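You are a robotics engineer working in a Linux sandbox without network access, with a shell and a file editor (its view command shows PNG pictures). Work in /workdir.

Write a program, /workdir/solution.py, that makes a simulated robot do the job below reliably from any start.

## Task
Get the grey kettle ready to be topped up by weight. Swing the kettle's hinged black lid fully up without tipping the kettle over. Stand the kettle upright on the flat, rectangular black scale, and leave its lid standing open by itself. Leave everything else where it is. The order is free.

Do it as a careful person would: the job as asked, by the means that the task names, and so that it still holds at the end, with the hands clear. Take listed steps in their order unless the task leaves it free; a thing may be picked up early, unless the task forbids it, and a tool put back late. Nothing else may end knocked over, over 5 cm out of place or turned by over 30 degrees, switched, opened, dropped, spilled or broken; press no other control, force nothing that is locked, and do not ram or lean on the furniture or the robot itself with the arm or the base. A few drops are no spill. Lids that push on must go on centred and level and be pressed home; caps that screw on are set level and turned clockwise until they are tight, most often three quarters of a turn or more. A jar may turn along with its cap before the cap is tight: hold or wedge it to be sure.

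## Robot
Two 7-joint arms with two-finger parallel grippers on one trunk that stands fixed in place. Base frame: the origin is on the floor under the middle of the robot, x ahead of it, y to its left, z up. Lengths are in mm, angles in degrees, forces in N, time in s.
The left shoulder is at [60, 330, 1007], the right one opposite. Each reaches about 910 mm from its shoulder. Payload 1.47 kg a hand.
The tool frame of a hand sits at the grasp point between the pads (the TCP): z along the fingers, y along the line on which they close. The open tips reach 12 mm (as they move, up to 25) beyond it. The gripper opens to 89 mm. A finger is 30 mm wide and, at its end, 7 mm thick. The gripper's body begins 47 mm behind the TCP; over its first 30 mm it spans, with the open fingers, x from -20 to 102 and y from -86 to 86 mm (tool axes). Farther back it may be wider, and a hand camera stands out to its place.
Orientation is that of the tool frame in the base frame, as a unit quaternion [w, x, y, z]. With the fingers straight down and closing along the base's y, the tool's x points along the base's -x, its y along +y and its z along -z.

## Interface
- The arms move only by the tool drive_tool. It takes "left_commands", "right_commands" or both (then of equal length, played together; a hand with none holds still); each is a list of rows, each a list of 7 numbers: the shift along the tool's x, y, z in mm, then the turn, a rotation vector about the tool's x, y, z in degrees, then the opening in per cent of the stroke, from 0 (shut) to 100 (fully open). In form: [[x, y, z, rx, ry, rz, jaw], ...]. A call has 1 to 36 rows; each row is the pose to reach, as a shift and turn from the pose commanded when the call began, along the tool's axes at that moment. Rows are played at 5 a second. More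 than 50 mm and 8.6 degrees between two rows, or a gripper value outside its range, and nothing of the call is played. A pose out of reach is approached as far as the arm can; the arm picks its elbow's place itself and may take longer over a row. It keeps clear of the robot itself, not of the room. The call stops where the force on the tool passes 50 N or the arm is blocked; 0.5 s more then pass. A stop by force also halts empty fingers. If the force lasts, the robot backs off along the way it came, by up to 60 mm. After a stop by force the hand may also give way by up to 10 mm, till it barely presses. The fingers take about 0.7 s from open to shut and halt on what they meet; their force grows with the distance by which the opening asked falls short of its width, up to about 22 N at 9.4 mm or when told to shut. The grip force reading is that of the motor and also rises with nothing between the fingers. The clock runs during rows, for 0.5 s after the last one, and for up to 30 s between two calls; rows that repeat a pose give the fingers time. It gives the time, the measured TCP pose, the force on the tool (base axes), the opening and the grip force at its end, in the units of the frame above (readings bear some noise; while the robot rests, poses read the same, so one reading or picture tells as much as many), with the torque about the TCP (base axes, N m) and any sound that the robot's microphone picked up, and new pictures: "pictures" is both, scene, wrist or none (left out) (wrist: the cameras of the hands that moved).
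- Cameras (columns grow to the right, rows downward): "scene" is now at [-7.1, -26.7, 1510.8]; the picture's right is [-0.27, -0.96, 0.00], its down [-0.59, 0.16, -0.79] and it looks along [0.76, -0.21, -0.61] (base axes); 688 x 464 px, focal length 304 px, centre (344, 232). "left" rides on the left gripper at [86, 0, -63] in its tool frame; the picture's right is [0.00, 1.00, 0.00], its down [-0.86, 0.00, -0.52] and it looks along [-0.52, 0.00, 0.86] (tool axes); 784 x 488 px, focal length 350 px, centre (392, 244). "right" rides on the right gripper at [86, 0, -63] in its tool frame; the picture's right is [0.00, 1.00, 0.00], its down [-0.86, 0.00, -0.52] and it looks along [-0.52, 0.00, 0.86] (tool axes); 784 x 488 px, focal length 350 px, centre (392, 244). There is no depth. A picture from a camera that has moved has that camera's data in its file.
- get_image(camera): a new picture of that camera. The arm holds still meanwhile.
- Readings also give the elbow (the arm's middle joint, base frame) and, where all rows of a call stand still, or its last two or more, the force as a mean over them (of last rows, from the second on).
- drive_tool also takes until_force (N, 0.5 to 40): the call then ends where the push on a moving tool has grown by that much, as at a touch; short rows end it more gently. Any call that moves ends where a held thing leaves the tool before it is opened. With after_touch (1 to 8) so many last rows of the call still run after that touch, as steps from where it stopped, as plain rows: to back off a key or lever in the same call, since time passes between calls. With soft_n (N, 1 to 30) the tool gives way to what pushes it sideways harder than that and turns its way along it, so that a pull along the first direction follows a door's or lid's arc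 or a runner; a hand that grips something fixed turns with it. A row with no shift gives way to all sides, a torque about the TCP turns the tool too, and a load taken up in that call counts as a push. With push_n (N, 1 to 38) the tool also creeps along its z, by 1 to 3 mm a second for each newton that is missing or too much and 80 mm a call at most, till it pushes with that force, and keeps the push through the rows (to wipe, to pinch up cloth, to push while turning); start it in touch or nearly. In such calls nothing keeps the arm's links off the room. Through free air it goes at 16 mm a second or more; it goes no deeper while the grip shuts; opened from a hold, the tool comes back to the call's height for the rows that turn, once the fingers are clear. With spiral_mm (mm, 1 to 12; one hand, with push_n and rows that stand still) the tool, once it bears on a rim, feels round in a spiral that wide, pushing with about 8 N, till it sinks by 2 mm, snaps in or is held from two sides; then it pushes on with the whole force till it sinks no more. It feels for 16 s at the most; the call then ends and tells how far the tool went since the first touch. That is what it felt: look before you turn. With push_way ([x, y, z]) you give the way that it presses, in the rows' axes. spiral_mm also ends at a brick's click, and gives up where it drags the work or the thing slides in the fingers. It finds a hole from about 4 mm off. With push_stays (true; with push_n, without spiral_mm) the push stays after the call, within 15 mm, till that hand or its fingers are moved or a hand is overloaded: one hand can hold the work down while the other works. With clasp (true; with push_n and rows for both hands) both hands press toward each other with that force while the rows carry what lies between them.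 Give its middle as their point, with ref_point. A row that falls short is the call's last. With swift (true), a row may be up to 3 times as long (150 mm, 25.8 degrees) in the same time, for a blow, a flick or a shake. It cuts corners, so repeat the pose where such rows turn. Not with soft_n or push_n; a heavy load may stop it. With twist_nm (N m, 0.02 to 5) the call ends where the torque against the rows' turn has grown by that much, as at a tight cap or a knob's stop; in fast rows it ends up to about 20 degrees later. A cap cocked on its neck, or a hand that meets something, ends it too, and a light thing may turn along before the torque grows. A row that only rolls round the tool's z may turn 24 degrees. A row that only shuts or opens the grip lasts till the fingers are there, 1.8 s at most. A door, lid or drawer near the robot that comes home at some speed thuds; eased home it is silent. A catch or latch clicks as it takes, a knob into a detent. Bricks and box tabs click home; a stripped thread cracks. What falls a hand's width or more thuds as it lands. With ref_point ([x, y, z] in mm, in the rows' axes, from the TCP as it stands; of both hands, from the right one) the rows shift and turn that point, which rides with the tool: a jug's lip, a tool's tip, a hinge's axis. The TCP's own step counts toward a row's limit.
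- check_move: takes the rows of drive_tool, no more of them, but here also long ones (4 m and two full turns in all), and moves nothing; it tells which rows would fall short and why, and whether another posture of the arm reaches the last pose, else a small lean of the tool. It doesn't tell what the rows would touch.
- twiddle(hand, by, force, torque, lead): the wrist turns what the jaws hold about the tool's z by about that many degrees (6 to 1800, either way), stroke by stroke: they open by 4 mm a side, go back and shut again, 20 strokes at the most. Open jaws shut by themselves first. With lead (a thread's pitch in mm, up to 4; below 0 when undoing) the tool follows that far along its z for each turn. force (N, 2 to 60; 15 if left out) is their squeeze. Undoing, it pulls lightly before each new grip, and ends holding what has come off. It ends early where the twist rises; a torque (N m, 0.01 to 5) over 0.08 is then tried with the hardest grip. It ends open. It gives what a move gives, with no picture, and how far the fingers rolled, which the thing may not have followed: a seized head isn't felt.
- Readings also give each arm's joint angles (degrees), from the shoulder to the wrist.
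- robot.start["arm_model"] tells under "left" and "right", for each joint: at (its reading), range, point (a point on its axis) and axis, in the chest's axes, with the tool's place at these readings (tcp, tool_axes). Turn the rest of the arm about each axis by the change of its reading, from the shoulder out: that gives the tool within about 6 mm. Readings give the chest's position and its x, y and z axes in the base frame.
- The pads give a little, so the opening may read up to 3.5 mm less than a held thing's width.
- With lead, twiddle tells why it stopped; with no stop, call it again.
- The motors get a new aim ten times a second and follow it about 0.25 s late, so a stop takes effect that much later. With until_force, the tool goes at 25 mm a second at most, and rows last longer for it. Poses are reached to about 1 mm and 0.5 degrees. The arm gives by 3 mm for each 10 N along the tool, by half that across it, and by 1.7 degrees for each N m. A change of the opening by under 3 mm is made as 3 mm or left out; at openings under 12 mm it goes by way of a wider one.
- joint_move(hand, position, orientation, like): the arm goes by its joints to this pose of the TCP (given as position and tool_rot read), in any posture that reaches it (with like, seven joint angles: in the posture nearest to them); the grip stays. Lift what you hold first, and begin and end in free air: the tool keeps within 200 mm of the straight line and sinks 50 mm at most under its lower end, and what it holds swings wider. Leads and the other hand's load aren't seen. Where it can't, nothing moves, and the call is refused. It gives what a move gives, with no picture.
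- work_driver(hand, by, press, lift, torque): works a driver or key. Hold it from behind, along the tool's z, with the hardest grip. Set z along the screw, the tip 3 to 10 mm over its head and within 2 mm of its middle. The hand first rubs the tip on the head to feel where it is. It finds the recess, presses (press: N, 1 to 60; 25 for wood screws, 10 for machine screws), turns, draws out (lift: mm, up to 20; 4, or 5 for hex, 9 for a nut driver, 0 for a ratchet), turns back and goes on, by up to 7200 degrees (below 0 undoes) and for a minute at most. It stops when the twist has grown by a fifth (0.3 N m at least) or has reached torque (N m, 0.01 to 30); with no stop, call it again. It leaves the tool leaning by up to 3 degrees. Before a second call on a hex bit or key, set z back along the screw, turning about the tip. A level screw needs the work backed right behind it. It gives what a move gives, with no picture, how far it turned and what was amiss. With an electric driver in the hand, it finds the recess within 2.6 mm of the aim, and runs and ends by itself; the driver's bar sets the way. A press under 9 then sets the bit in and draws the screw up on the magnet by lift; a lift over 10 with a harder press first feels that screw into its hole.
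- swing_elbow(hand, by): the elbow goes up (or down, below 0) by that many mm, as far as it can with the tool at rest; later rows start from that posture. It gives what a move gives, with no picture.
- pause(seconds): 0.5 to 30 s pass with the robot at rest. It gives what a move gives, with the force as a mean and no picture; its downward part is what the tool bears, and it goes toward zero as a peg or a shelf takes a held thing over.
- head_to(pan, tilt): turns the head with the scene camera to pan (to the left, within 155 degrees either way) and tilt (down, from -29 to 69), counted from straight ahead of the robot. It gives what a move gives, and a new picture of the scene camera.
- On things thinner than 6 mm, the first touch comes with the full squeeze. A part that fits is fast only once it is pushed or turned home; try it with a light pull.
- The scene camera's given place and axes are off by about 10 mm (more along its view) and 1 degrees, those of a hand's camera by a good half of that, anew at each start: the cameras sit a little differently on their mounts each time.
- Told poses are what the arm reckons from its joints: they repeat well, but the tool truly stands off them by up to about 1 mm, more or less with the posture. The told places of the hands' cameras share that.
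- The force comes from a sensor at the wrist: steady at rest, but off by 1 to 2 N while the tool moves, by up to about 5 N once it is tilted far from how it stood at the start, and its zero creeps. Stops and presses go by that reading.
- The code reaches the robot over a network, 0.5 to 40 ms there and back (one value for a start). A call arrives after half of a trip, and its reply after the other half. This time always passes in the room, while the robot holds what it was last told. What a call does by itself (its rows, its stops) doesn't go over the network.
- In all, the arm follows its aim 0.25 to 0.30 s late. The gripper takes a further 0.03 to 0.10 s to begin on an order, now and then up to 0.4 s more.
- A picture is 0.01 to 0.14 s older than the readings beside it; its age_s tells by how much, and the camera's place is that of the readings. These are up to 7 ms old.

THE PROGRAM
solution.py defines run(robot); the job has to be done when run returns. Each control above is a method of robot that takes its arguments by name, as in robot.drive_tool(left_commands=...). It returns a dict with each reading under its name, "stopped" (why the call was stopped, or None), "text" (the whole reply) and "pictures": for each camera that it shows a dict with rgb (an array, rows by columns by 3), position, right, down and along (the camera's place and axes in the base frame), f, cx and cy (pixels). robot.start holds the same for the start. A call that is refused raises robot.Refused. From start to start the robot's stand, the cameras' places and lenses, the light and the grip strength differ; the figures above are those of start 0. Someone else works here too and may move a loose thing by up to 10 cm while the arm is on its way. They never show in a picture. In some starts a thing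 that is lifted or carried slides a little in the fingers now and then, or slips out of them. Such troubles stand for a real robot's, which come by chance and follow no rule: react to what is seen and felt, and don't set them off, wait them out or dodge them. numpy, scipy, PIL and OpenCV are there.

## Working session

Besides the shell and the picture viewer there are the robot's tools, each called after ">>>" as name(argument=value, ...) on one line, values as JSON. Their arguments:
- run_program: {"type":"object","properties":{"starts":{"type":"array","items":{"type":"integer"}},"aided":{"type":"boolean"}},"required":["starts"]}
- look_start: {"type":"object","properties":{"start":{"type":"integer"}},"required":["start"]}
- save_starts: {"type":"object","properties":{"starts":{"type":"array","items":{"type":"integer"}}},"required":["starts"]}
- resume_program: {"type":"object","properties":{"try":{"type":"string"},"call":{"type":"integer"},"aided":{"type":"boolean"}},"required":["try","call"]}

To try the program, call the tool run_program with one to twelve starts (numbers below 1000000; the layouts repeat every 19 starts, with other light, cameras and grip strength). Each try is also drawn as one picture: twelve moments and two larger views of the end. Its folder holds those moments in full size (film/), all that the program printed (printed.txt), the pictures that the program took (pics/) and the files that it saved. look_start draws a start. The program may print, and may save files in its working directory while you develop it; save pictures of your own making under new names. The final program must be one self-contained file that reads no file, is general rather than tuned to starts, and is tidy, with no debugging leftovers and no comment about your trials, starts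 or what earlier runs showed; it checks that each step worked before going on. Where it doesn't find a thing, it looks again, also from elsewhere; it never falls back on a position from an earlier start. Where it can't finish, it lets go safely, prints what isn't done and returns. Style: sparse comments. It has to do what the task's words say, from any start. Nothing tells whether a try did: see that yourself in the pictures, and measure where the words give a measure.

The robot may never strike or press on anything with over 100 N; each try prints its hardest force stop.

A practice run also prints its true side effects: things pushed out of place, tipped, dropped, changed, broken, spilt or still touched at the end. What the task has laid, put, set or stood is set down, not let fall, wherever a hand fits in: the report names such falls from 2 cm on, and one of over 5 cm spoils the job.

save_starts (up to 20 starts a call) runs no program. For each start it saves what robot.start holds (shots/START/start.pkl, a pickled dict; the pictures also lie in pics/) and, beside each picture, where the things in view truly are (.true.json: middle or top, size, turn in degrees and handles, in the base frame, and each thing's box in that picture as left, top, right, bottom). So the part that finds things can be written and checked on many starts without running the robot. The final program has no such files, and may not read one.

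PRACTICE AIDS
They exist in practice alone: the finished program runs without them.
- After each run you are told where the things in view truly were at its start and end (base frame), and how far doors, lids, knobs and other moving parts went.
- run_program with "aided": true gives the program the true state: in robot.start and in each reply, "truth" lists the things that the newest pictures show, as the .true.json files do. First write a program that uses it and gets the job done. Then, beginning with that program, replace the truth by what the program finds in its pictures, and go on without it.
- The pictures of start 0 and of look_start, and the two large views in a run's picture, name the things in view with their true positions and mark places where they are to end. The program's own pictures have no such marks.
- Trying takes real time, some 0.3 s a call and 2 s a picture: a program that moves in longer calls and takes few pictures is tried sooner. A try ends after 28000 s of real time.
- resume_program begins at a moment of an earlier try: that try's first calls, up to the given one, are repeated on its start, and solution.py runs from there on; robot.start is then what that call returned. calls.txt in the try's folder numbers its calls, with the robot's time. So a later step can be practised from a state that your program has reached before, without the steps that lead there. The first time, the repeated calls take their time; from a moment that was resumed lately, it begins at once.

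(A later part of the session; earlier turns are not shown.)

>>> run_program(starts=[100,101,102,103,104,105,106,107,108,109,110,111])

```text
start 100: the program ran to its end; ended at 149 s after 109 calls; force stops 0; side effects: none; picture: runs/023_start100/film.png
truly, at the start (base frame, mm): kettle lid middle [603.0, -96.0, 972.0], turned to -0.0 degrees (shut 0.0, open 82.0); kettle middle [600.0, -124.0, 871.0], turned -96.0 degrees; kitchen scale pan top [642.0, 124.0, 791.0], turned -96.0 degrees
truly, at the end (base frame, mm): kettle lid middle [636.0, 74.0, 1047.0], turned to 81.7 degrees (shut 0.0, open 82.0); kettle middle [639.0, 95.0, 889.0], turned -99.0 degrees; kettle switch middle [540.0, 86.0, 813.0], turned to 0.0 degrees (shut 0.0, open 14.0); kitchen scale tare button middle [533.0, 80.0, 792.0], slid to -0.0 (shut 0.0, open 2.0); mug middle [480.0, -422.0, 820.0], turned -131.0 degrees; tea box middle [810.0, -535.0, 1419.0], turned -89.0 degrees; kitchen scale middle [624.0, 126.0, 782.0], turned -96.0 degrees
truly, parts that move: kettle lid turns from 0 (shut) to 82 (open) degrees: -0 at the start, -0 to 82 on the way, 81.7 at the end; kitchen scale tare button slides from 0 (shut) to 2 (open) mm: -0 at the start, -0 to -0 on the way, -0 at the end; kettle switch turns from 0 (shut) to 14 (open) degrees: -0 at the start, -0 to -0 on the way, 0 at the end; top cutlery unit drawer slides from 0 (shut) to 437 (open) mm: 0 at the start, 0 to 0 on the way, 0 at the end
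Done: the kettle stands on the scale with its lid up.

start 101: the program ran to its end; ended at 131 s after 97 calls; force stops 0; side effects: none; picture: runs/023_start101/film.png
truly, at the start (base frame, mm): kettle lid middle [609.0, -105.0, 972.0], turned to -0.0 degrees (shut 0.0, open 82.0); kettle middle [609.0, -133.0, 871.0], turned -90.0 degrees; kitchen scale pan top [626.0, 118.0, 791.0], turned -90.0 degrees; kitchen scale tare button middle [522.0, 63.0, 792.0], slid to -0.0 (shut 0.0, open 2.0)
truly, at the end (base frame, mm): kettle lid middle [627.0, 65.0, 1047.0], turned to 81.8 degrees (shut 0.0, open 82.0); kettle middle [627.0, 87.0, 889.0], turned -90.0 degrees; kettle switch middle [530.0, 63.0, 813.0], turned to 0.0 degrees (shut 0.0, open 14.0); kitchen scale tare button middle [522.0, 63.0, 792.0], slid to -0.0 (shut 0.0, open 2.0); mug middle [520.0, -442.0, 820.0], turned -125.0 degrees; kitchen scale middle [608.0, 118.0, 782.0], turned -90.0 degrees
truly, parts that move: kettle lid turns from 0 (shut) to 82 (open) degrees: -0 at the start, -0 to 82 on the way, 81.8 at the end; kitchen scale tare button slides from 0 (shut) to 2 (open) mm: -0 at the start, -0 to -0 on the way, -0 at the end; kettle switch turns from 0 (shut) to 14 (open) degrees: -0 at the start, -0 to -0 on the way, 0 at the end; top cutlery unit drawer slides from 0 (shut) to 437 (open) mm: 0 at the start, 0 to 0 on the way, 0 at the end
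Done: the kettle stands on the scale with its lid up.

start 102: the program ran to its end; ended at 170 s after 120 calls; force stops 0; side effects: none; picture: runs/023_start102/film.png
truly, at the start (base frame, mm): kettle lid middle [610.0, -96.0, 972.0], turned to -0.0 degrees (shut 0.0, open 82.0); kettle middle [607.0, -124.0, 871.0], turned -94.0 degrees; kitchen scale pan top [644.0, 125.0, 791.0], turned -94.0 degrees
truly, at the end (base frame, mm): kettle lid middle [641.0, 71.0, 1047.0], turned to 82.0 degrees (shut 0.0, open 82.0); kettle middle [642.0, 93.0, 889.0], turned -94.0 degrees; kettle switch middle [544.0, 76.0, 813.0], turned to 0.0 degrees (shut 0.0, open 14.0); kitchen scale tare button middle [536.0, 78.0, 792.0], slid to -0.0 (shut 0.0, open 2.0); mug middle [494.0, -425.0, 820.0], turned -129.0 degrees; kitchen scale middle [626.0, 127.0, 782.0], turned -94.0 degrees
truly, parts that move: kettle lid turns from 0 (shut) to 82 (open) degrees: -0 at the start, -0 to 82 on the way, 82 at the end; kitchen scale tare button slides from 0 (shut) to 2 (open) mm: -0 at the start, -0 to -0 on the way, -0 at the end; kettle switch turns from 0 (shut) to 14 (open) degrees: -0 at the start, -0 to -0 on the way, 0 at the end; top cutlery unit drawer slides from 0 (shut) to 437 (open) mm: 0 at the start, 0 to 0 on the way, 0 at the end
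Setback: the kettle is not as it was.
Done: the kettle stands on the scale with its lid up.

start 103: the program ran to its end; ended at 137 s after 101 calls; force stops 0; side effects: none; picture: runs/023_start103/film.png
truly, at the start (base frame, mm): kettle lid middle [651.0, -71.0, 972.0], turned to -0.0 degrees (shut 0.0, open 82.0); kettle middle [652.0, -99.0, 871.0], turned -88.0 degrees; kitchen scale pan top [661.0, 153.0, 791.0], turned -88.0 degrees; kettle switch middle [556.0, -126.0, 795.0], turned to -0.0 degrees (shut 0.0, open 14.0)
truly, at the end (base frame, mm): kettle lid middle [666.0, 105.0, 1047.0], turned to 81.8 degrees (shut 0.0, open 82.0); kettle middle [665.0, 127.0, 889.0], turned -88.0 degrees; kettle switch middle [569.0, 100.0, 813.0], turned to 0.0 degrees (shut 0.0, open 14.0); kitchen scale tare button middle [559.0, 94.0, 792.0], slid to -0.0 (shut 0.0, open 2.0); mug middle [573.0, -411.0, 820.0], turned -123.0 degrees; kitchen scale middle [643.0, 152.0, 782.0], turned -88.0 degrees
truly, parts that move: kettle lid turns from 0 (shut) to 82 (open) degrees: -0 at the start, -0 to 82 on the way, 81.8 at the end; kettle switch turns from 0 (shut) to 14 (open) degrees: -0 at the start, -0 to -0 on the way, 0 at the end; kitchen scale tare button slides from 0 (shut) to 2 (open) mm: -0 at the start, -0 to -0 on the way, -0 at the end; top cutlery unit drawer slides from 0 (shut) to 437 (open) mm: 0 at the start, 0 to 0 on the way, 0 at the end
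Done: the kettle stands on the scale with its lid up.

start 104: the program ran to its end; ended at 134 s after 97 calls; force stops 0; side effects: none; picture: runs/023_start104/film.png
truly, at the start (base frame, mm): kettle lid middle [617.0, -14.0, 972.0], turned to -0.0 degrees (shut 0.0, open 82.0); kettle middle [618.0, -42.0, 871.0], turned -87.0 degrees; kitchen scale pan top [623.0, 210.0, 791.0], turned -87.0 degrees
truly, at the end (base frame, mm): kettle lid middle [629.0, 157.0, 1047.0], turned to 81.8 degrees (shut 0.0, open 82.0); kettle middle [628.0, 178.0, 889.0], turned -87.0 degrees; kettle switch middle [533.0, 149.0, 813.0], turned to 0.0 degrees (shut 0.0, open 14.0); kitchen scale tare button middle [522.0, 150.0, 792.0], slid to -0.0 (shut 0.0, open 2.0); mug middle [543.0, -354.0, 820.0], turned -122.0 degrees; kitchen scale middle [605.0, 209.0, 782.0], turned -87.0 degrees
truly, parts that move: kettle lid turns from 0 (shut) to 82 (open) degrees: -0 at the start, -0 to 82 on the way, 81.8 at the end; kitchen scale tare button slides from 0 (shut) to 2 (open) mm: -0 at the start, -0 to -0 on the way, -0 at the end; kettle switch turns from 0 (shut) to 14 (open) degrees: -0 at the start, -0 to -0 on the way, 0 at the end; top cutlery unit drawer slides from 0 (shut) to 437 (open) mm: 0 at the start, 0 to 0 on the way, 0 at the end
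Done: the kettle stands on the scale with its lid up.

start 105: the program ran to its end; ended at 131 s after 97 calls; force stops 0; side effects: none; picture: runs/023_start105/film.png
truly, at the start (base frame, mm): kettle lid middle [613.0, -87.0, 972.0], turned to -0.0 degrees (shut 0.0, open 82.0); kettle middle [614.0, -115.0, 871.0], turned -87.0 degrees; kitchen scale pan top [618.0, 137.0, 791.0], turned -87.0 degrees
truly, at the end (base frame, mm): kettle lid middle [622.0, 86.0, 1047.0], turned to 81.8 degrees (shut 0.0, open 82.0); kettle middle [620.0, 108.0, 889.0], turned -87.0 degrees; kettle switch middle [525.0, 78.0, 813.0], turned to 0.0 degrees (shut 0.0, open 14.0); kitchen scale tare button middle [517.0, 76.0, 792.0], slid to -0.0 (shut 0.0, open 2.0); mug middle [542.0, -428.0, 820.0], turned -122.0 degrees; kitchen scale middle [600.0, 136.0, 782.0], turned -87.0 degrees
truly, parts that move: kettle lid turns from 0 (shut) to 82 (open) degrees: -0 at the start, -0 to 82 on the way, 81.8 at the end; kitchen scale tare button slides from 0 (shut) to 2 (open) mm: -0 at the start, -0 to -0 on the way, -0 at the end; kettle switch turns from 0 (shut) to 14 (open) degrees: -0 at the start, -0 to -0 on the way, 0 at the end; top cutlery unit drawer slides from 0 (shut) to 437 (open) mm: 0 at the start, 0 to 0 on the way, 0 at the end
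Done: the kettle stands on the scale with its lid up.

start 106: the program ran to its end; ended at 156 s after 120 calls; force stops 0; side effects: none; picture: runs/023_start106/film.png
truly, at the start (base frame, mm): kettle lid middle [593.0, -106.0, 972.0], turned to -0.0 degrees (shut 0.0, open 82.0); kettle middle [591.0, -134.0, 871.0], turned -91.0 degrees; kitchen scale pan top [615.0, 117.0, 791.0], turned -91.0 degrees
truly, at the end (base frame, mm): kettle lid middle [617.0, 65.0, 1047.0], turned to 82.0 degrees (shut 0.0, open 82.0); kettle middle [617.0, 87.0, 889.0], turned -91.0 degrees; kettle switch middle [520.0, 64.0, 813.0], turned to 0.0 degrees (shut 0.0, open 14.0); kitchen scale tare button middle [510.0, 65.0, 792.0], slid to -0.0 (shut 0.0, open 2.0); mug middle [494.0, -440.0, 820.0], turned -126.0 degrees; kitchen scale middle [597.0, 118.0, 782.0], turned -91.0 degrees
truly, parts that move: kettle lid turns from 0 (shut) to 82 (open) degrees: -0 at the start, -0 to 82 on the way, 82 at the end; kitchen scale tare button slides from 0 (shut) to 2 (open) mm: -0 at the start, -0 to -0 on the way, -0 at the end; kettle switch turns from 0 (shut) to 14 (open) degrees: -0 at the start, -0 to -0 on the way, 0 at the end; top cutlery unit drawer slides from 0 (shut) to 437 (open) mm: 0 at the start, 0 to 0 on the way, 0 at the end
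Setback: the kettle is not as it was.
Done: the kettle stands on the scale with its lid up.

start 107: the program ran to its end; ended at 152 s after 112 calls; force stops 0; side effects: none; picture: runs/023_start107/film.png
truly, at the start (base frame, mm): kettle lid middle [651.0, -23.0, 972.0], turned to -0.0 degrees (shut 0.0, open 82.0); kettle middle [652.0, -51.0, 871.0], turned -86.0 degrees; kitchen scale pan top [653.0, 201.0, 791.0], turned -86.0 degrees
truly, at the end (base frame, mm): kettle lid middle [652.0, 150.0, 1047.0], turned to 81.7 degrees (shut 0.0, open 82.0); kettle middle [652.0, 171.0, 889.0], turned -93.0 degrees; kettle switch middle [555.0, 152.0, 813.0], turned to 0.0 degrees (shut 0.0, open 14.0); kitchen scale tare button middle [553.0, 139.0, 792.0], slid to -0.0 (shut 0.0, open 2.0); kitchen scale middle [635.0, 199.0, 782.0], turned -86.0 degrees; mug middle [583.0, -365.0, 820.0], turned -121.0 degrees
truly, parts that move: kettle lid turns from 0 (shut) to 82 (open) degrees: -0 at the start, -0 to 82 on the way, 81.7 at the end; kitchen scale tare button slides from 0 (shut) to 2 (open) mm: -0 at the start, -0 to -0 on the way, -0 at the end; kettle switch turns from 0 (shut) to 14 (open) degrees: -0 at the start, -0 to -0 on the way, 0 at the end
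Setback: the kettle is not as it was.
Done: the kettle stands on the scale with its lid up.

start 108: the program ran to its end; ended at 150 s after 112 calls; force stops 0; side effects: none; picture: runs/023_start108/film.png
truly, at the start (base frame, mm): kettle lid middle [581.0, -59.0, 972.0], turned to -0.0 degrees (shut 0.0, open 82.0); kettle middle [580.0, -87.0, 871.0], turned -91.0 degrees; kitchen scale pan top [603.0, 164.0, 791.0], turned -91.0 degrees
truly, at the end (base frame, mm): kettle lid middle [615.0, 115.0, 1047.0], turned to 81.8 degrees (shut 0.0, open 82.0); kettle middle [610.0, 136.0, 889.0], turned -78.0 degrees; kettle switch middle [521.0, 92.0, 813.0], turned to 0.0 degrees (shut 0.0, open 14.0); kitchen scale tare button middle [498.0, 112.0, 792.0], slid to -0.0 (shut 0.0, open 2.0); mug middle [483.0, -393.0, 820.0], turned -126.0 degrees; kitchen scale middle [585.0, 165.0, 782.0], turned -91.0 degrees
truly, parts that move: kettle lid turns from 0 (shut) to 82 (open) degrees: -0 at the start, -0 to 82 on the way, 81.8 at the end; kitchen scale tare button slides from 0 (shut) to 2 (open) mm: -0 at the start, -0 to -0 on the way, -0 at the end; kettle switch turns from 0 (shut) to 14 (open) degrees: -0 at the start, -0 to -0 on the way, 0 at the end; top cutlery unit drawer slides from 0 (shut) to 437 (open) mm: 0 at the start, 0 to 0 on the way, 0 at the end
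Setback: the kettle is not as it was.
Done: the kettle stands on the scale with its lid up.

start 109: the program ran to its end; ended at 167 s after 121 calls; force stops 0; side effects: none; picture: runs/023_start109/film.png
truly, at the start (base frame, mm): kettle lid middle [608.0, -109.0, 972.0], turned to -0.0 degrees (shut 0.0, open 82.0); kettle middle [608.0, -137.0, 871.0], turned -89.0 degrees; kitchen scale pan top [621.0, 115.0, 791.0], turned -89.0 degrees
truly, at the end (base frame, mm): kettle lid middle [618.0, 61.0, 1047.0], turned to 81.9 degrees (shut 0.0, open 82.0); kettle middle [620.0, 83.0, 889.0], turned -94.0 degrees; kettle switch middle [521.0, 66.0, 813.0], turned to 0.0 degrees (shut 0.0, open 14.0); kitchen scale tare button middle [518.0, 58.0, 792.0], slid to -0.0 (shut 0.0, open 2.0); mug middle [523.0, -447.0, 820.0], turned -124.0 degrees; kitchen scale middle [603.0, 115.0, 782.0], turned -89.0 degrees
truly, parts that move: kettle lid turns from 0 (shut) to 82 (open) degrees: -0 at the start, -0 to 82 on the way, 81.9 at the end; kitchen scale tare button slides from 0 (shut) to 2 (open) mm: -0 at the start, -0 to -0 on the way, -0 at the end; kettle switch turns from 0 (shut) to 14 (open) degrees: -0 at the start, -0 to -0 on the way, 0 at the end
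Setback: the kettle is not as it was.
Done: the kettle stands on the scale with its lid up.

start 110: the program ran to its end; ended at 134 s after 97 calls; force stops 0; side effects: none; picture: runs/023_start110/film.png
truly, at the start (base frame, mm): kettle lid middle [614.0, -140.0, 972.0], turned to -0.0 degrees (shut 0.0, open 82.0); kettle middle [612.0, -167.0, 871.0], turned -95.0 degrees; kitchen scale pan top [650.0, 82.0, 791.0], turned -95.0 degrees; kitchen scale tare button middle [542.0, 35.0, 792.0], slid to -0.0 (shut 0.0, open 2.0)
truly, at the end (base frame, mm): kettle lid middle [647.0, 28.0, 1047.0], turned to 81.8 degrees (shut 0.0, open 82.0); kettle middle [648.0, 49.0, 889.0], turned -94.0 degrees; kettle switch middle [550.0, 33.0, 813.0], turned to 0.0 degrees (shut 0.0, open 14.0); kitchen scale tare button middle [542.0, 35.0, 792.0], slid to -0.0 (shut 0.0, open 2.0); mug middle [497.0, -468.0, 820.0], turned -130.0 degrees; kitchen scale middle [632.0, 83.0, 782.0], turned -95.0 degrees
truly, parts that move: kettle lid turns from 0 (shut) to 82 (open) degrees: -0 at the start, -0 to 82 on the way, 81.8 at the end; kitchen scale tare button slides from 0 (shut) to 2 (open) mm: -0 at the start, -0 to -0 on the way, -0 at the end; kettle switch turns from 0 (shut) to 14 (open) degrees: -0 at the start, -0 to -0 on the way, 0 at the end; top cutlery unit drawer slides from 0 (shut) to 437 (open) mm: 0 at the start, 0 to 0 on the way, 0 at the end
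Done: the kettle stands on the scale with its lid up.

start 111: the program ran to its end; ended at 139 s after 101 calls; force stops 0; side effects: none; picture: runs/023_start111/film.png
truly, at the start (base frame, mm): kettle lid middle [582.0, -98.0, 972.0], turned to -0.0 degrees (shut 0.0, open 82.0); kettle middle [579.0, -126.0, 871.0], turned -97.0 degrees; kitchen scale pan top [627.0, 121.0, 791.0], turned -97.0 degrees
truly, at the end (base frame, mm): kettle lid middle [622.0, 64.0, 1047.0], turned to 81.8 degrees (shut 0.0, open 82.0); kettle middle [624.0, 86.0, 889.0], turned -97.0 degrees; kettle switch middle [525.0, 73.0, 813.0], turned to 0.0 degrees (shut 0.0, open 14.0); kitchen scale tare button middle [517.0, 79.0, 792.0], slid to -0.0 (shut 0.0, open 2.0); mug middle [452.0, -422.0, 820.0], turned -132.0 degrees; kitchen scale middle [609.0, 124.0, 782.0], turned -97.0 degrees
truly, parts that move: kettle lid turns from 0 (shut) to 82 (open) degrees: -0 at the start, -0 to 82 on the way, 81.8 at the end; kitchen scale tare button slides from 0 (shut) to 2 (open) mm: -0 at the start, -0 to -0 on the way, -0 at the end; kettle switch turns from 0 (shut) to 14 (open) degrees: -0 at the start, -0 to -0 on the way, 0 at the end; top cutlery unit drawer slides from 0 (shut) to 437 (open) mm: 0 at the start, 0 to 0 on the way, 0 at the end
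Done: the kettle stands on the scale with its lid up.
```

View /workdir/runs/023_start108/film.png

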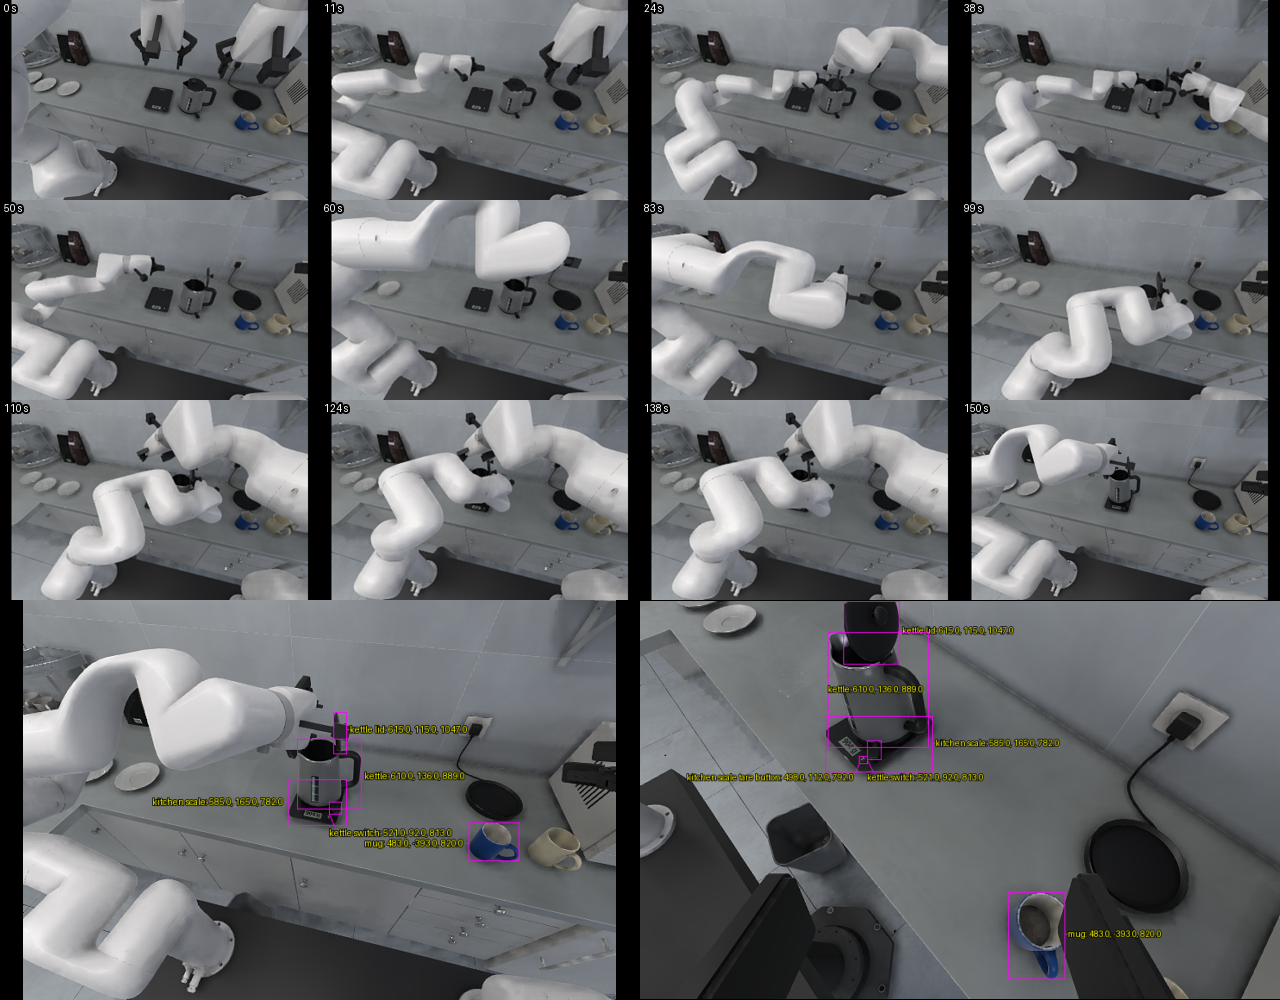

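```bash
cd /workdir; ls runs/023_start109 runs/023_start109/film; head -c 2500 runs/023_start109/calls.txt
```

```text
runs/023_start109:
calls.txt
film
film.png
pics
printed.txt
solution.py

runs/023_start109/film:
00_0s.png
01_11s.png
02_27s.png
03_42s.png
04_53s.png
05_74s.png
06_86s.png
07_104s.png
08_116s.png
09_132s.png
10_156s.png
11_167s.png
1 0.1 s get_image
2 0.2 s get_image
3 5.8 s drive_tool
4 8.2 s joint_move
5 10.0 s drive_tool
6 11.2 s drive_tool
7 12.7 s joint_move
8 14.3 s drive_tool
9 14.3 s get_image
10 14.7 s check_move
11 14.7 s check_move
12 16.3 s drive_tool
13 16.3 s get_image
14 18.3 s drive_tool
15 18.3 s get_image
16 19.9 s drive_tool
17 19.9 s get_image
18 21.3 s drive_tool
19 22.5 s drive_tool
20 23.7 s drive_tool
21 25.2 s drive_tool
22 27.0 s drive_tool
23 29.6 s joint_move
24 30.8 s drive_tool
25 30.9 s get_image
26 30.9 s get_image
27 34.9 s drive_tool
28 36.6 s joint_move
29 38.6 s drive_tool
30 39.8 s drive_tool
31 42.1 s joint_move
32 43.6 s drive_tool
33 43.7 s get_image
34 44.0 s check_move
35 44.0 s check_move
36 45.6 s drive_tool
37 45.6 s get_image
38 47.8 s drive_tool
39 47.8 s get_image
40 49.4 s drive_tool
41 49.4 s get_image
42 50.8 s pause
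43 53.2 s drive_tool
44 54.8 s drive_tool
45 55.8 s pause
46 55.9 s get_image
47 59.8 s drive_tool
48 59.9 s get_image
49 61.8 s drive_tool
50 67.4 s drive_tool
51 69.2 s drive_tool
52 71.1 s drive_tool
53 72.1 s drive_tool
54 73.5 s drive_tool
55 75.1 s drive_tool
56 77.2 s drive_tool
57 80.4 s joint_move
58 81.5 s drive_tool
59 81.6 s get_image
60 81.6 s get_image
61 85.2 s drive_tool
62 86.0 s joint_move
63 87.2 s drive_tool
64 89.2 s drive_tool
65 92.4 s joint_move
66 94.0 s drive_tool
67 94.0 s get_image
68 94.4 s check_move
69 96.0 s drive_tool
70 96.0 s get_image
71 97.8 s drive_tool
72 97.8 s get_image
73 102.3 s drive_tool
74 102.3 s get_image
75 103.9 s pause
76 107.0 s drive_tool
77 107.1 s get_image
78 110.0 s drive_tool
79 114.2 s drive_tool
80 116.3 s drive_tool
81 116.3 s get_image
82 116.4 s get_image
83 117.4 s pause
84 122.0 s drive_tool
85 122.0 s get_image
86 122.1 s get_image
87 123.1 s pause
88 127.2 s drive_tool
89 127.2 s get_image
90 127.3 s get_image
91 128.3 s pause
92 132.2 s drive_tool
93 132.2 s get_image
94 132.3 s get_image
95 133.3 s pause
96 136.5 s drive_tool
97 136.6 s get_image
98 136.6 s get_image
99 137.6 s pause
100 139.6 s pause
101 142.4 s drive_tool
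102 143.4 s pause
103 144.4 s drive_tool
104 145.4 s pause
105 146.4 s drive_tool
106 147.4 s pause
107 148.4 s drive_tool
108 149.4 s pause
109 151.8 s drive_tool
110 152.8 s pause
111 154.0 s drive_tool
112 155.1 s pause
113 156.2 s drive_tool
114 157.3 s pause
115 158.4 s drive_tool
116 162.6 s drive_tool
117 164.2 s drive_tool
118 165.6 s drive_tool
119 167.1 s drive_tool
120 167.2 s get_image
121 167.3 s get_image
```

```bash
cd /workdir; cp solution.py dev/final1.py; cat dev/vis.py dev/main.py dev/dbg.py > solution.py
```

```text
(no output)
```

>>> run_program(starts=[54,55,56,57,58,59,60,61,62,63,64,65], aided=true)

```text
start 54: the program ran to its end; ended at 135 s after 97 calls; force stops 0; side effects: none; picture: runs/024_start54/film.png
truly, at the start (base frame, mm): kettle lid middle [582.0, -98.0, 972.0], turned to -0.0 degrees (shut 0.0, open 82.0); kettle middle [579.0, -126.0, 871.0], turned -97.0 degrees; kitchen scale pan top [627.0, 121.0, 791.0], turned -97.0 degrees
truly, at the end (base frame, mm): kettle lid middle [622.0, 71.0, 1047.0], turned to 81.8 degrees (shut 0.0, open 82.0); kettle middle [624.0, 92.0, 889.0], turned -96.0 degrees; kettle switch middle [525.0, 79.0, 813.0], turned to 0.0 degrees (shut 0.0, open 14.0); kitchen scale tare button middle [517.0, 79.0, 792.0], slid to -0.0 (shut 0.0, open 2.0); mug middle [452.0, -422.0, 820.0], turned -132.0 degrees; tea box middle [780.0, -542.0, 1419.0], turned -90.0 degrees; kitchen scale middle [609.0, 124.0, 782.0], turned -97.0 degrees
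truly, parts that move: kettle lid turns from 0 (shut) to 82 (open) degrees: -0 at the start, -0 to 82 on the way, 81.8 at the end; kitchen scale tare button slides from 0 (shut) to 2 (open) mm: -0 at the start, -0 to -0 on the way, -0 at the end; kettle switch turns from 0 (shut) to 14 (open) degrees: -0 at the start, -0 to -0 on the way, 0 at the end; top cutlery unit drawer slides from 0 (shut) to 437 (open) mm: 0 at the start, 0 to 0 on the way, 0 at the end
Done: the kettle stands on the scale with its lid up.
calls 97 t 135.2

start 55: the program ran to its end; ended at 169 s after 125 calls; force stops 0; side effects: none; picture: runs/024_start55/film.png
truly, at the start (base frame, mm): kettle lid middle [595.0, -115.0, 972.0], turned to -0.0 degrees (shut 0.0, open 82.0); kettle middle [594.0, -143.0, 871.0], turned -91.0 degrees; kitchen scale pan top [614.0, 108.0, 791.0], turned -91.0 degrees; kitchen scale tare button middle [510.0, 54.0, 792.0], slid to -0.0 (shut 0.0, open 2.0)
truly, at the end (base frame, mm): kettle lid middle [614.0, 57.0, 1047.0], turned to 81.8 degrees (shut 0.0, open 82.0); kettle middle [614.0, 78.0, 889.0], turned -94.0 degrees; kettle switch middle [517.0, 60.0, 813.0], turned to 0.0 degrees (shut 0.0, open 14.0); kitchen scale tare button middle [510.0, 54.0, 792.0], slid to -0.0 (shut 0.0, open 2.0); mug middle [501.0, -451.0, 820.0], turned -126.0 degrees; kitchen scale middle [596.0, 108.0, 782.0], turned -91.0 degrees
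truly, parts that move: kettle lid turns from 0 (shut) to 82 (open) degrees: -0 at the start, -0 to 82 on the way, 81.8 at the end; kitchen scale tare button slides from 0 (shut) to 2 (open) mm: -0 at the start, -0 to -0 on the way, -0 at the end; kettle switch turns from 0 (shut) to 14 (open) degrees: -0 at the start, -0 to -0 on the way, 0 at the end; top cutlery unit drawer slides from 0 (shut) to 437 (open) mm: 0 at the start, 0 to 0 on the way, 0 at the end
Setback: the kettle is not as it was.
Setback: it found no way there; nothing moved.
Done: the kettle stands on the scale with its lid up.
calls 125 t 168.6

start 56: the program ran to its end; ended at 150 s after 113 calls; force stops 0; side effects: none; picture: runs/024_start56/film.png
truly, at the start (base frame, mm): kettle lid middle [602.0, -94.0, 972.0], turned to -0.0 degrees (shut 0.0, open 82.0); kettle middle [600.0, -122.0, 871.0], turned -93.0 degrees; kitchen scale pan top [632.0, 129.0, 791.0], turned -93.0 degrees
truly, at the end (base frame, mm): kettle lid middle [636.0, 76.0, 1047.0], turned to 81.8 degrees (shut 0.0, open 82.0); kettle middle [634.0, 98.0, 889.0], turned -87.0 degrees; tea box middle [829.0, -523.0, 1419.0], turned -86.0 degrees; kettle switch middle [539.0, 69.0, 813.0], turned to 0.0 degrees (shut 0.0, open 14.0); kitchen scale tare button middle [525.0, 79.0, 792.0], slid to -0.0 (shut 0.0, open 2.0); mug middle [493.0, -425.0, 820.0], turned -128.0 degrees; kitchen scale middle [614.0, 130.0, 782.0], turned -93.0 degrees; tea tin middle [821.0, -668.0, 1436.0], turned -89.0 degrees
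truly, parts that move: kettle lid turns from 0 (shut) to 82 (open) degrees: -0 at the start, -0 to 82 on the way, 81.8 at the end; kitchen scale tare button slides from 0 (shut) to 2 (open) mm: -0 at the start, -0 to -0 on the way, -0 at the end; kettle switch turns from 0 (shut) to 14 (open) degrees: -0 at the start, -0 to -0 on the way, 0 at the end; top cutlery unit drawer slides from 0 (shut) to 437 (open) mm: 0 at the start, 0 to 0 on the way, 0 at the end
Setback: the kettle is not as it was.
Done: the kettle stands on the scale with its lid up.
calls 113 t 150.3

start 57: the program ran to its end; ended at 131 s after 97 calls; force stops 0; side effects: none; picture: runs/024_start57/film.png
truly, at the start (base frame, mm): kettle lid middle [639.0, -139.0, 972.0], turned to -0.0 degrees (shut 0.0, open 82.0); kettle middle [636.0, -167.0, 871.0], turned -95.0 degrees; kitchen scale pan top [675.0, 82.0, 791.0], turned -95.0 degrees; kettle switch middle [538.0, -183.0, 795.0], turned to -0.0 degrees (shut 0.0, open 14.0)
truly, at the end (base frame, mm): kettle lid middle [672.0, 29.0, 1047.0], turned to 81.8 degrees (shut 0.0, open 82.0); kettle middle [673.0, 51.0, 889.0], turned -95.0 degrees; kettle switch middle [575.0, 35.0, 813.0], turned to 0.0 degrees (shut 0.0, open 14.0); kitchen scale tare button middle [567.0, 36.0, 792.0], slid to -0.0 (shut 0.0, open 2.0); mug middle [520.0, -467.0, 820.0], turned -130.0 degrees; tea box middle [852.0, -575.0, 1419.0], turned -88.0 degrees; kitchen scale middle [657.0, 83.0, 782.0], turned -95.0 degrees
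truly, parts that move: kettle lid turns from 0 (shut) to 82 (open) degrees: -0 at the start, -0 to 82 on the way, 81.8 at the end; kettle switch turns from 0 (shut) to 14 (open) degrees: -0 at the start, -0 to -0 on the way, 0 at the end; kitchen scale tare button slides from 0 (shut) to 2 (open) mm: -0 at the start, -0 to -0 on the way, -0 at the end; top cutlery unit drawer slides from 0 (shut) to 437 (open) mm: 0 at the start, 0 to 0 on the way, 0 at the end
Done: the kettle stands on the scale with its lid up.
calls 97 t 130.9

start 58: the program ran to its end; ended at 238 s after 172 calls; force stops 0; side effects: none; picture: runs/024_start58/film.png
truly, at the start (base frame, mm): kettle lid middle [576.0, -69.0, 972.0], turned to -0.0 degrees (shut 0.0, open 82.0); kettle middle [574.0, -97.0, 871.0], turned -94.0 degrees; kitchen scale pan top [609.0, 153.0, 791.0], turned -94.0 degrees; kettle switch middle [476.0, -114.0, 795.0], turned to -0.0 degrees (shut 0.0, open 14.0); mug middle [462.0, -398.0, 820.0], turned -129.0 degrees
truly, at the end (base frame, mm): kettle lid middle [621.0, 105.0, 1047.0], turned to 82.0 degrees (shut 0.0, open 82.0); kettle middle [616.0, 127.0, 889.0], turned -77.0 degrees; kettle switch middle [527.0, 82.0, 813.0], turned to 0.0 degrees (shut 0.0, open 14.0); kitchen scale tare button middle [502.0, 105.0, 792.0], slid to -0.0 (shut 0.0, open 2.0); mug middle [462.0, -398.0, 820.0], turned -129.0 degrees; kitchen scale middle [591.0, 154.0, 782.0], turned -94.0 degrees
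truly, parts that move: kettle lid turns from 0 (shut) to 82 (open) degrees: -0 at the start, -0 to 82 on the way, 82 at the end; kettle switch turns from 0 (shut) to 14 (open) degrees: -0 at the start, -0 to -0 on the way, 0 at the end; kitchen scale tare button slides from 0 (shut) to 2 (open) mm: -0 at the start, -0 to -0 on the way, -0 at the end; top cutlery unit drawer slides from 0 (shut) to 437 (open) mm: 0 at the start, 0 to 0 on the way, 0 at the end
Setback: the kettle slipped from the fingers.
Done: the kettle stands on the scale with its lid up.
calls 172 t 238.3

start 59: the program ran to its end; ended at 135 s after 97 calls; force stops 0; side effects: none; picture: runs/024_start59/film.png
truly, at the start (base frame, mm): kettle lid middle [603.0, -151.0, 972.0], turned to -0.0 degrees (shut 0.0, open 82.0); kettle middle [601.0, -179.0, 871.0], turned -93.0 degrees; kitchen scale pan top [634.0, 71.0, 791.0], turned -93.0 degrees
truly, at the end (base frame, mm): kettle lid middle [632.0, 19.0, 1047.0], turned to 81.8 degrees (shut 0.0, open 82.0); kettle middle [633.0, 40.0, 889.0], turned -93.0 degrees; kettle switch middle [535.0, 22.0, 813.0], turned to 0.0 degrees (shut 0.0, open 14.0); kitchen scale tare button middle [527.0, 22.0, 792.0], slid to -0.0 (shut 0.0, open 2.0); mug middle [493.0, -482.0, 820.0], turned -128.0 degrees; kitchen scale middle [616.0, 72.0, 782.0], turned -93.0 degrees
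truly, parts that move: kettle lid turns from 0 (shut) to 82 (open) degrees: -0 at the start, -0 to 82 on the way, 81.8 at the end; kitchen scale tare button slides from 0 (shut) to 2 (open) mm: -0 at the start, -0 to -0 on the way, -0 at the end; kettle switch turns from 0 (shut) to 14 (open) degrees: -0 at the start, -0 to -0 on the way, 0 at the end; top cutlery unit drawer slides from 0 (shut) to 437 (open) mm: 0 at the start, 0 to 0 on the way, 0 at the end
Done: the kettle stands on the scale with its lid up.
calls 97 t 134.4

start 60: the program ran to its end; ended at 136 s after 97 calls; force stops 0; side effects: none; picture: runs/024_start60/film.png
truly, at the start (base frame, mm): kettle lid middle [588.0, -126.0, 972.0], turned to -0.0 degrees (shut 0.0, open 82.0); kettle middle [585.0, -154.0, 871.0], turned -96.0 degrees; kitchen scale pan top [629.0, 94.0, 791.0], turned -96.0 degrees; kettle switch middle [486.0, -168.0, 795.0], turned to -0.0 degrees (shut 0.0, open 14.0)
truly, at the end (base frame, mm): kettle lid middle [626.0, 42.0, 1047.0], turned to 81.8 degrees (shut 0.0, open 82.0); kettle middle [627.0, 63.0, 889.0], turned -96.0 degrees; kettle switch middle [529.0, 49.0, 813.0], turned to 0.0 degrees (shut 0.0, open 14.0); kitchen scale tare button middle [520.0, 50.0, 792.0], slid to -0.0 (shut 0.0, open 2.0); mug middle [463.0, -452.0, 820.0], turned -131.0 degrees; tea box middle [793.0, -567.0, 1419.0], turned -89.0 degrees; kitchen scale middle [611.0, 96.0, 782.0], turned -96.0 degrees
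truly, parts that move: kettle lid turns from 0 (shut) to 82 (open) degrees: -0 at the start, -0 to 82 on the way, 81.8 at the end; kettle switch turns from 0 (shut) to 14 (open) degrees: -0 at the start, -0 to -0 on the way, 0 at the end; kitchen scale tare button slides from 0 (shut) to 2 (open) mm: -0 at the start, -0 to -0 on the way, -0 at the end; top cutlery unit drawer slides from 0 (shut) to 437 (open) mm: 0 at the start, 0 to 0 on the way, 0 at the end
Done: the kettle stands on the scale with its lid up.
calls 97 t 136.2

start 61: the program ran to its end; ended at 162 s after 121 calls; force stops 0; side effects: none; picture: runs/024_start61/film.png
truly, at the start (base frame, mm): kettle lid middle [644.0, -88.0, 972.0], turned to -0.0 degrees (shut 0.0, open 82.0); kettle middle [644.0, -116.0, 871.0], turned -90.0 degrees; kitchen scale pan top [661.0, 135.0, 791.0], turned -90.0 degrees
truly, at the end (base frame, mm): kettle lid middle [662.0, 81.0, 1047.0], turned to 81.7 degrees (shut 0.0, open 82.0); kettle middle [662.0, 102.0, 889.0], turned -90.0 degrees; kettle switch middle [565.0, 79.0, 813.0], turned to 0.0 degrees (shut 0.0, open 14.0); kitchen scale tare button middle [557.0, 80.0, 792.0], slid to -0.0 (shut 0.0, open 2.0); mug middle [555.0, -425.0, 820.0], turned -125.0 degrees; kitchen scale middle [643.0, 135.0, 782.0], turned -90.0 degrees
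truly, parts that move: kettle lid turns from 0 (shut) to 82 (open) degrees: -0 at the start, -0 to 82 on the way, 81.7 at the end; kitchen scale tare button slides from 0 (shut) to 2 (open) mm: -0 at the start, -0 to -0 on the way, -0 at the end; kettle switch turns from 0 (shut) to 14 (open) degrees: -0 at the start, -0 to -0 on the way, 0 at the end; top cutlery unit drawer slides from 0 (shut) to 437 (open) mm: 0 at the start, 0 to 0 on the way, 0 at the end
Done: the kettle stands on the scale with its lid up.
calls 121 t 161.5

start 62: the program ran to its end; ended at 136 s after 97 calls; force stops 0; side effects: none; picture: runs/024_start62/film.png
truly, at the start (base frame, mm): kettle lid middle [603.0, -96.0, 972.0], turned to -0.0 degrees (shut 0.0, open 82.0); kettle middle [600.0, -124.0, 871.0], turned -96.0 degrees; kitchen scale pan top [642.0, 124.0, 791.0], turned -96.0 degrees; kettle switch middle [501.0, -138.0, 795.0], turned to -0.0 degrees (shut 0.0, open 14.0)
truly, at the end (base frame, mm): kettle lid middle [638.0, 72.0, 1047.0], turned to 81.7 degrees (shut 0.0, open 82.0); kettle middle [640.0, 93.0, 889.0], turned -95.0 degrees; kettle switch middle [541.0, 79.0, 813.0], turned to 0.0 degrees (shut 0.0, open 14.0); kitchen scale tare button middle [533.0, 80.0, 792.0], slid to -0.0 (shut 0.0, open 2.0); mug middle [480.0, -422.0, 820.0], turned -131.0 degrees; tea box middle [810.0, -535.0, 1419.0], turned -89.0 degrees; kitchen scale middle [624.0, 126.0, 782.0], turned -96.0 degrees
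truly, parts that move: kettle lid turns from 0 (shut) to 82 (open) degrees: -0 at the start, -0 to 82 on the way, 81.7 at the end; kettle switch turns from 0 (shut) to 14 (open) degrees: -0 at the start, -0 to -0 on the way, 0 at the end; kitchen scale tare button slides from 0 (shut) to 2 (open) mm: -0 at the start, -0 to -0 on the way, -0 at the end; top cutlery unit drawer slides from 0 (shut) to 437 (open) mm: 0 at the start, 0 to 0 on the way, 0 at the end
Done: the kettle stands on the scale with its lid up.
calls 97 t 136.3

start 63: the program ran to its end; ended at 137 s after 97 calls; force stops 0; side effects: none; picture: runs/024_start63/film.png
truly, at the start (base frame, mm): kettle lid middle [609.0, -105.0, 972.0], turned to -0.0 degrees (shut 0.0, open 82.0); kettle middle [609.0, -133.0, 871.0], turned -90.0 degrees; kitchen scale pan top [626.0, 118.0, 791.0], turned -90.0 degrees
truly, at the end (base frame, mm): kettle lid middle [627.0, 67.0, 1047.0], turned to 81.8 degrees (shut 0.0, open 82.0); kettle middle [626.0, 89.0, 889.0], turned -90.0 degrees; kettle switch middle [530.0, 64.0, 813.0], turned to 0.0 degrees (shut 0.0, open 14.0); kitchen scale tare button middle [522.0, 63.0, 792.0], slid to -0.0 (shut 0.0, open 2.0); mug middle [520.0, -442.0, 820.0], turned -125.0 degrees; kitchen scale middle [608.0, 118.0, 782.0], turned -90.0 degrees
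truly, parts that move: kettle lid turns from 0 (shut) to 82 (open) degrees: -0 at the start, -0 to 82 on the way, 81.8 at the end; kitchen scale tare button slides from 0 (shut) to 2 (open) mm: -0 at the start, -0 to -0 on the way, -0 at the end; kettle switch turns from 0 (shut) to 14 (open) degrees: -0 at the start, -0 to -0 on the way, 0 at the end; top cutlery unit drawer slides from 0 (shut) to 437 (open) mm: 0 at the start, 0 to 0 on the way, 0 at the end
Done: the kettle stands on the scale with its lid up.
calls 97 t 136.7

start 64: the program ran to its end; ended at 141 s after 105 calls; force stops 0; side effects: none; picture: runs/024_start64/film.png
truly, at the start (base frame, mm): kettle lid middle [610.0, -96.0, 972.0], turned to -0.0 degrees (shut 0.0, open 82.0); kettle middle [607.0, -124.0, 871.0], turned -94.0 degrees; kitchen scale pan top [644.0, 125.0, 791.0], turned -94.0 degrees; kitchen scale tare button middle [536.0, 78.0, 792.0], slid to -0.0 (shut 0.0, open 2.0)
truly, at the end (base frame, mm): kettle lid middle [641.0, 74.0, 1047.0], turned to 81.8 degrees (shut 0.0, open 82.0); kettle middle [642.0, 95.0, 889.0], turned -95.0 degrees; kettle switch middle [544.0, 79.0, 813.0], turned to 0.0 degrees (shut 0.0, open 14.0); kitchen scale tare button middle [536.0, 78.0, 792.0], slid to -0.0 (shut 0.0, open 2.0); mug middle [494.0, -425.0, 820.0], turned -129.0 degrees; tea box middle [827.0, -531.0, 1419.0], turned -87.0 degrees; kitchen scale middle [626.0, 127.0, 782.0], turned -94.0 degrees
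truly, parts that move: kettle lid turns from 0 (shut) to 82 (open) degrees: -0 at the start, -0 to 82 on the way, 81.8 at the end; kitchen scale tare button slides from 0 (shut) to 2 (open) mm: -0 at the start, -0 to -0 on the way, -0 at the end; kettle switch turns from 0 (shut) to 14 (open) degrees: -0 at the start, -0 to -0 on the way, 0 at the end; top cutlery unit drawer slides from 0 (shut) to 437 (open) mm: 0 at the start, 0 to 0 on the way, 0 at the end
Done: the kettle stands on the scale with its lid up.
calls 105 t 140.5

start 65: the program ran to its end; ended at 139 s after 101 calls; force stops 0; side effects: none; picture: runs/024_start65/film.png
truly, at the start (base frame, mm): kettle lid middle [651.0, -71.0, 972.0], turned to -0.0 degrees (shut 0.0, open 82.0); kettle middle [652.0, -99.0, 871.0], turned -88.0 degrees; kitchen scale pan top [661.0, 153.0, 791.0], turned -88.0 degrees
truly, at the end (base frame, mm): kettle lid middle [661.0, 98.0, 1047.0], turned to 81.8 degrees (shut 0.0, open 82.0); kettle middle [662.0, 120.0, 889.0], turned -92.0 degrees; kettle switch middle [564.0, 99.0, 813.0], turned to 0.0 degrees (shut 0.0, open 14.0); kitchen scale tare button middle [559.0, 94.0, 792.0], slid to -0.0 (shut 0.0, open 2.0); mug middle [573.0, -411.0, 820.0], turned -123.0 degrees; kitchen scale middle [643.0, 152.0, 782.0], turned -88.0 degrees
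truly, parts that move: kettle lid turns from 0 (shut) to 82 (open) degrees: -0 at the start, -0 to 82 on the way, 81.8 at the end; kitchen scale tare button slides from 0 (shut) to 2 (open) mm: -0 at the start, -0 to -0 on the way, -0 at the end; kettle switch turns from 0 (shut) to 14 (open) degrees: -0 at the start, -0 to -0 on the way, 0 at the end; top cutlery unit drawer slides from 0 (shut) to 437 (open) mm: 0 at the start, 0 to 0 on the way, 0 at the end
Done: the kettle stands on the scale with its lid up.
calls 101 t 139.1
```

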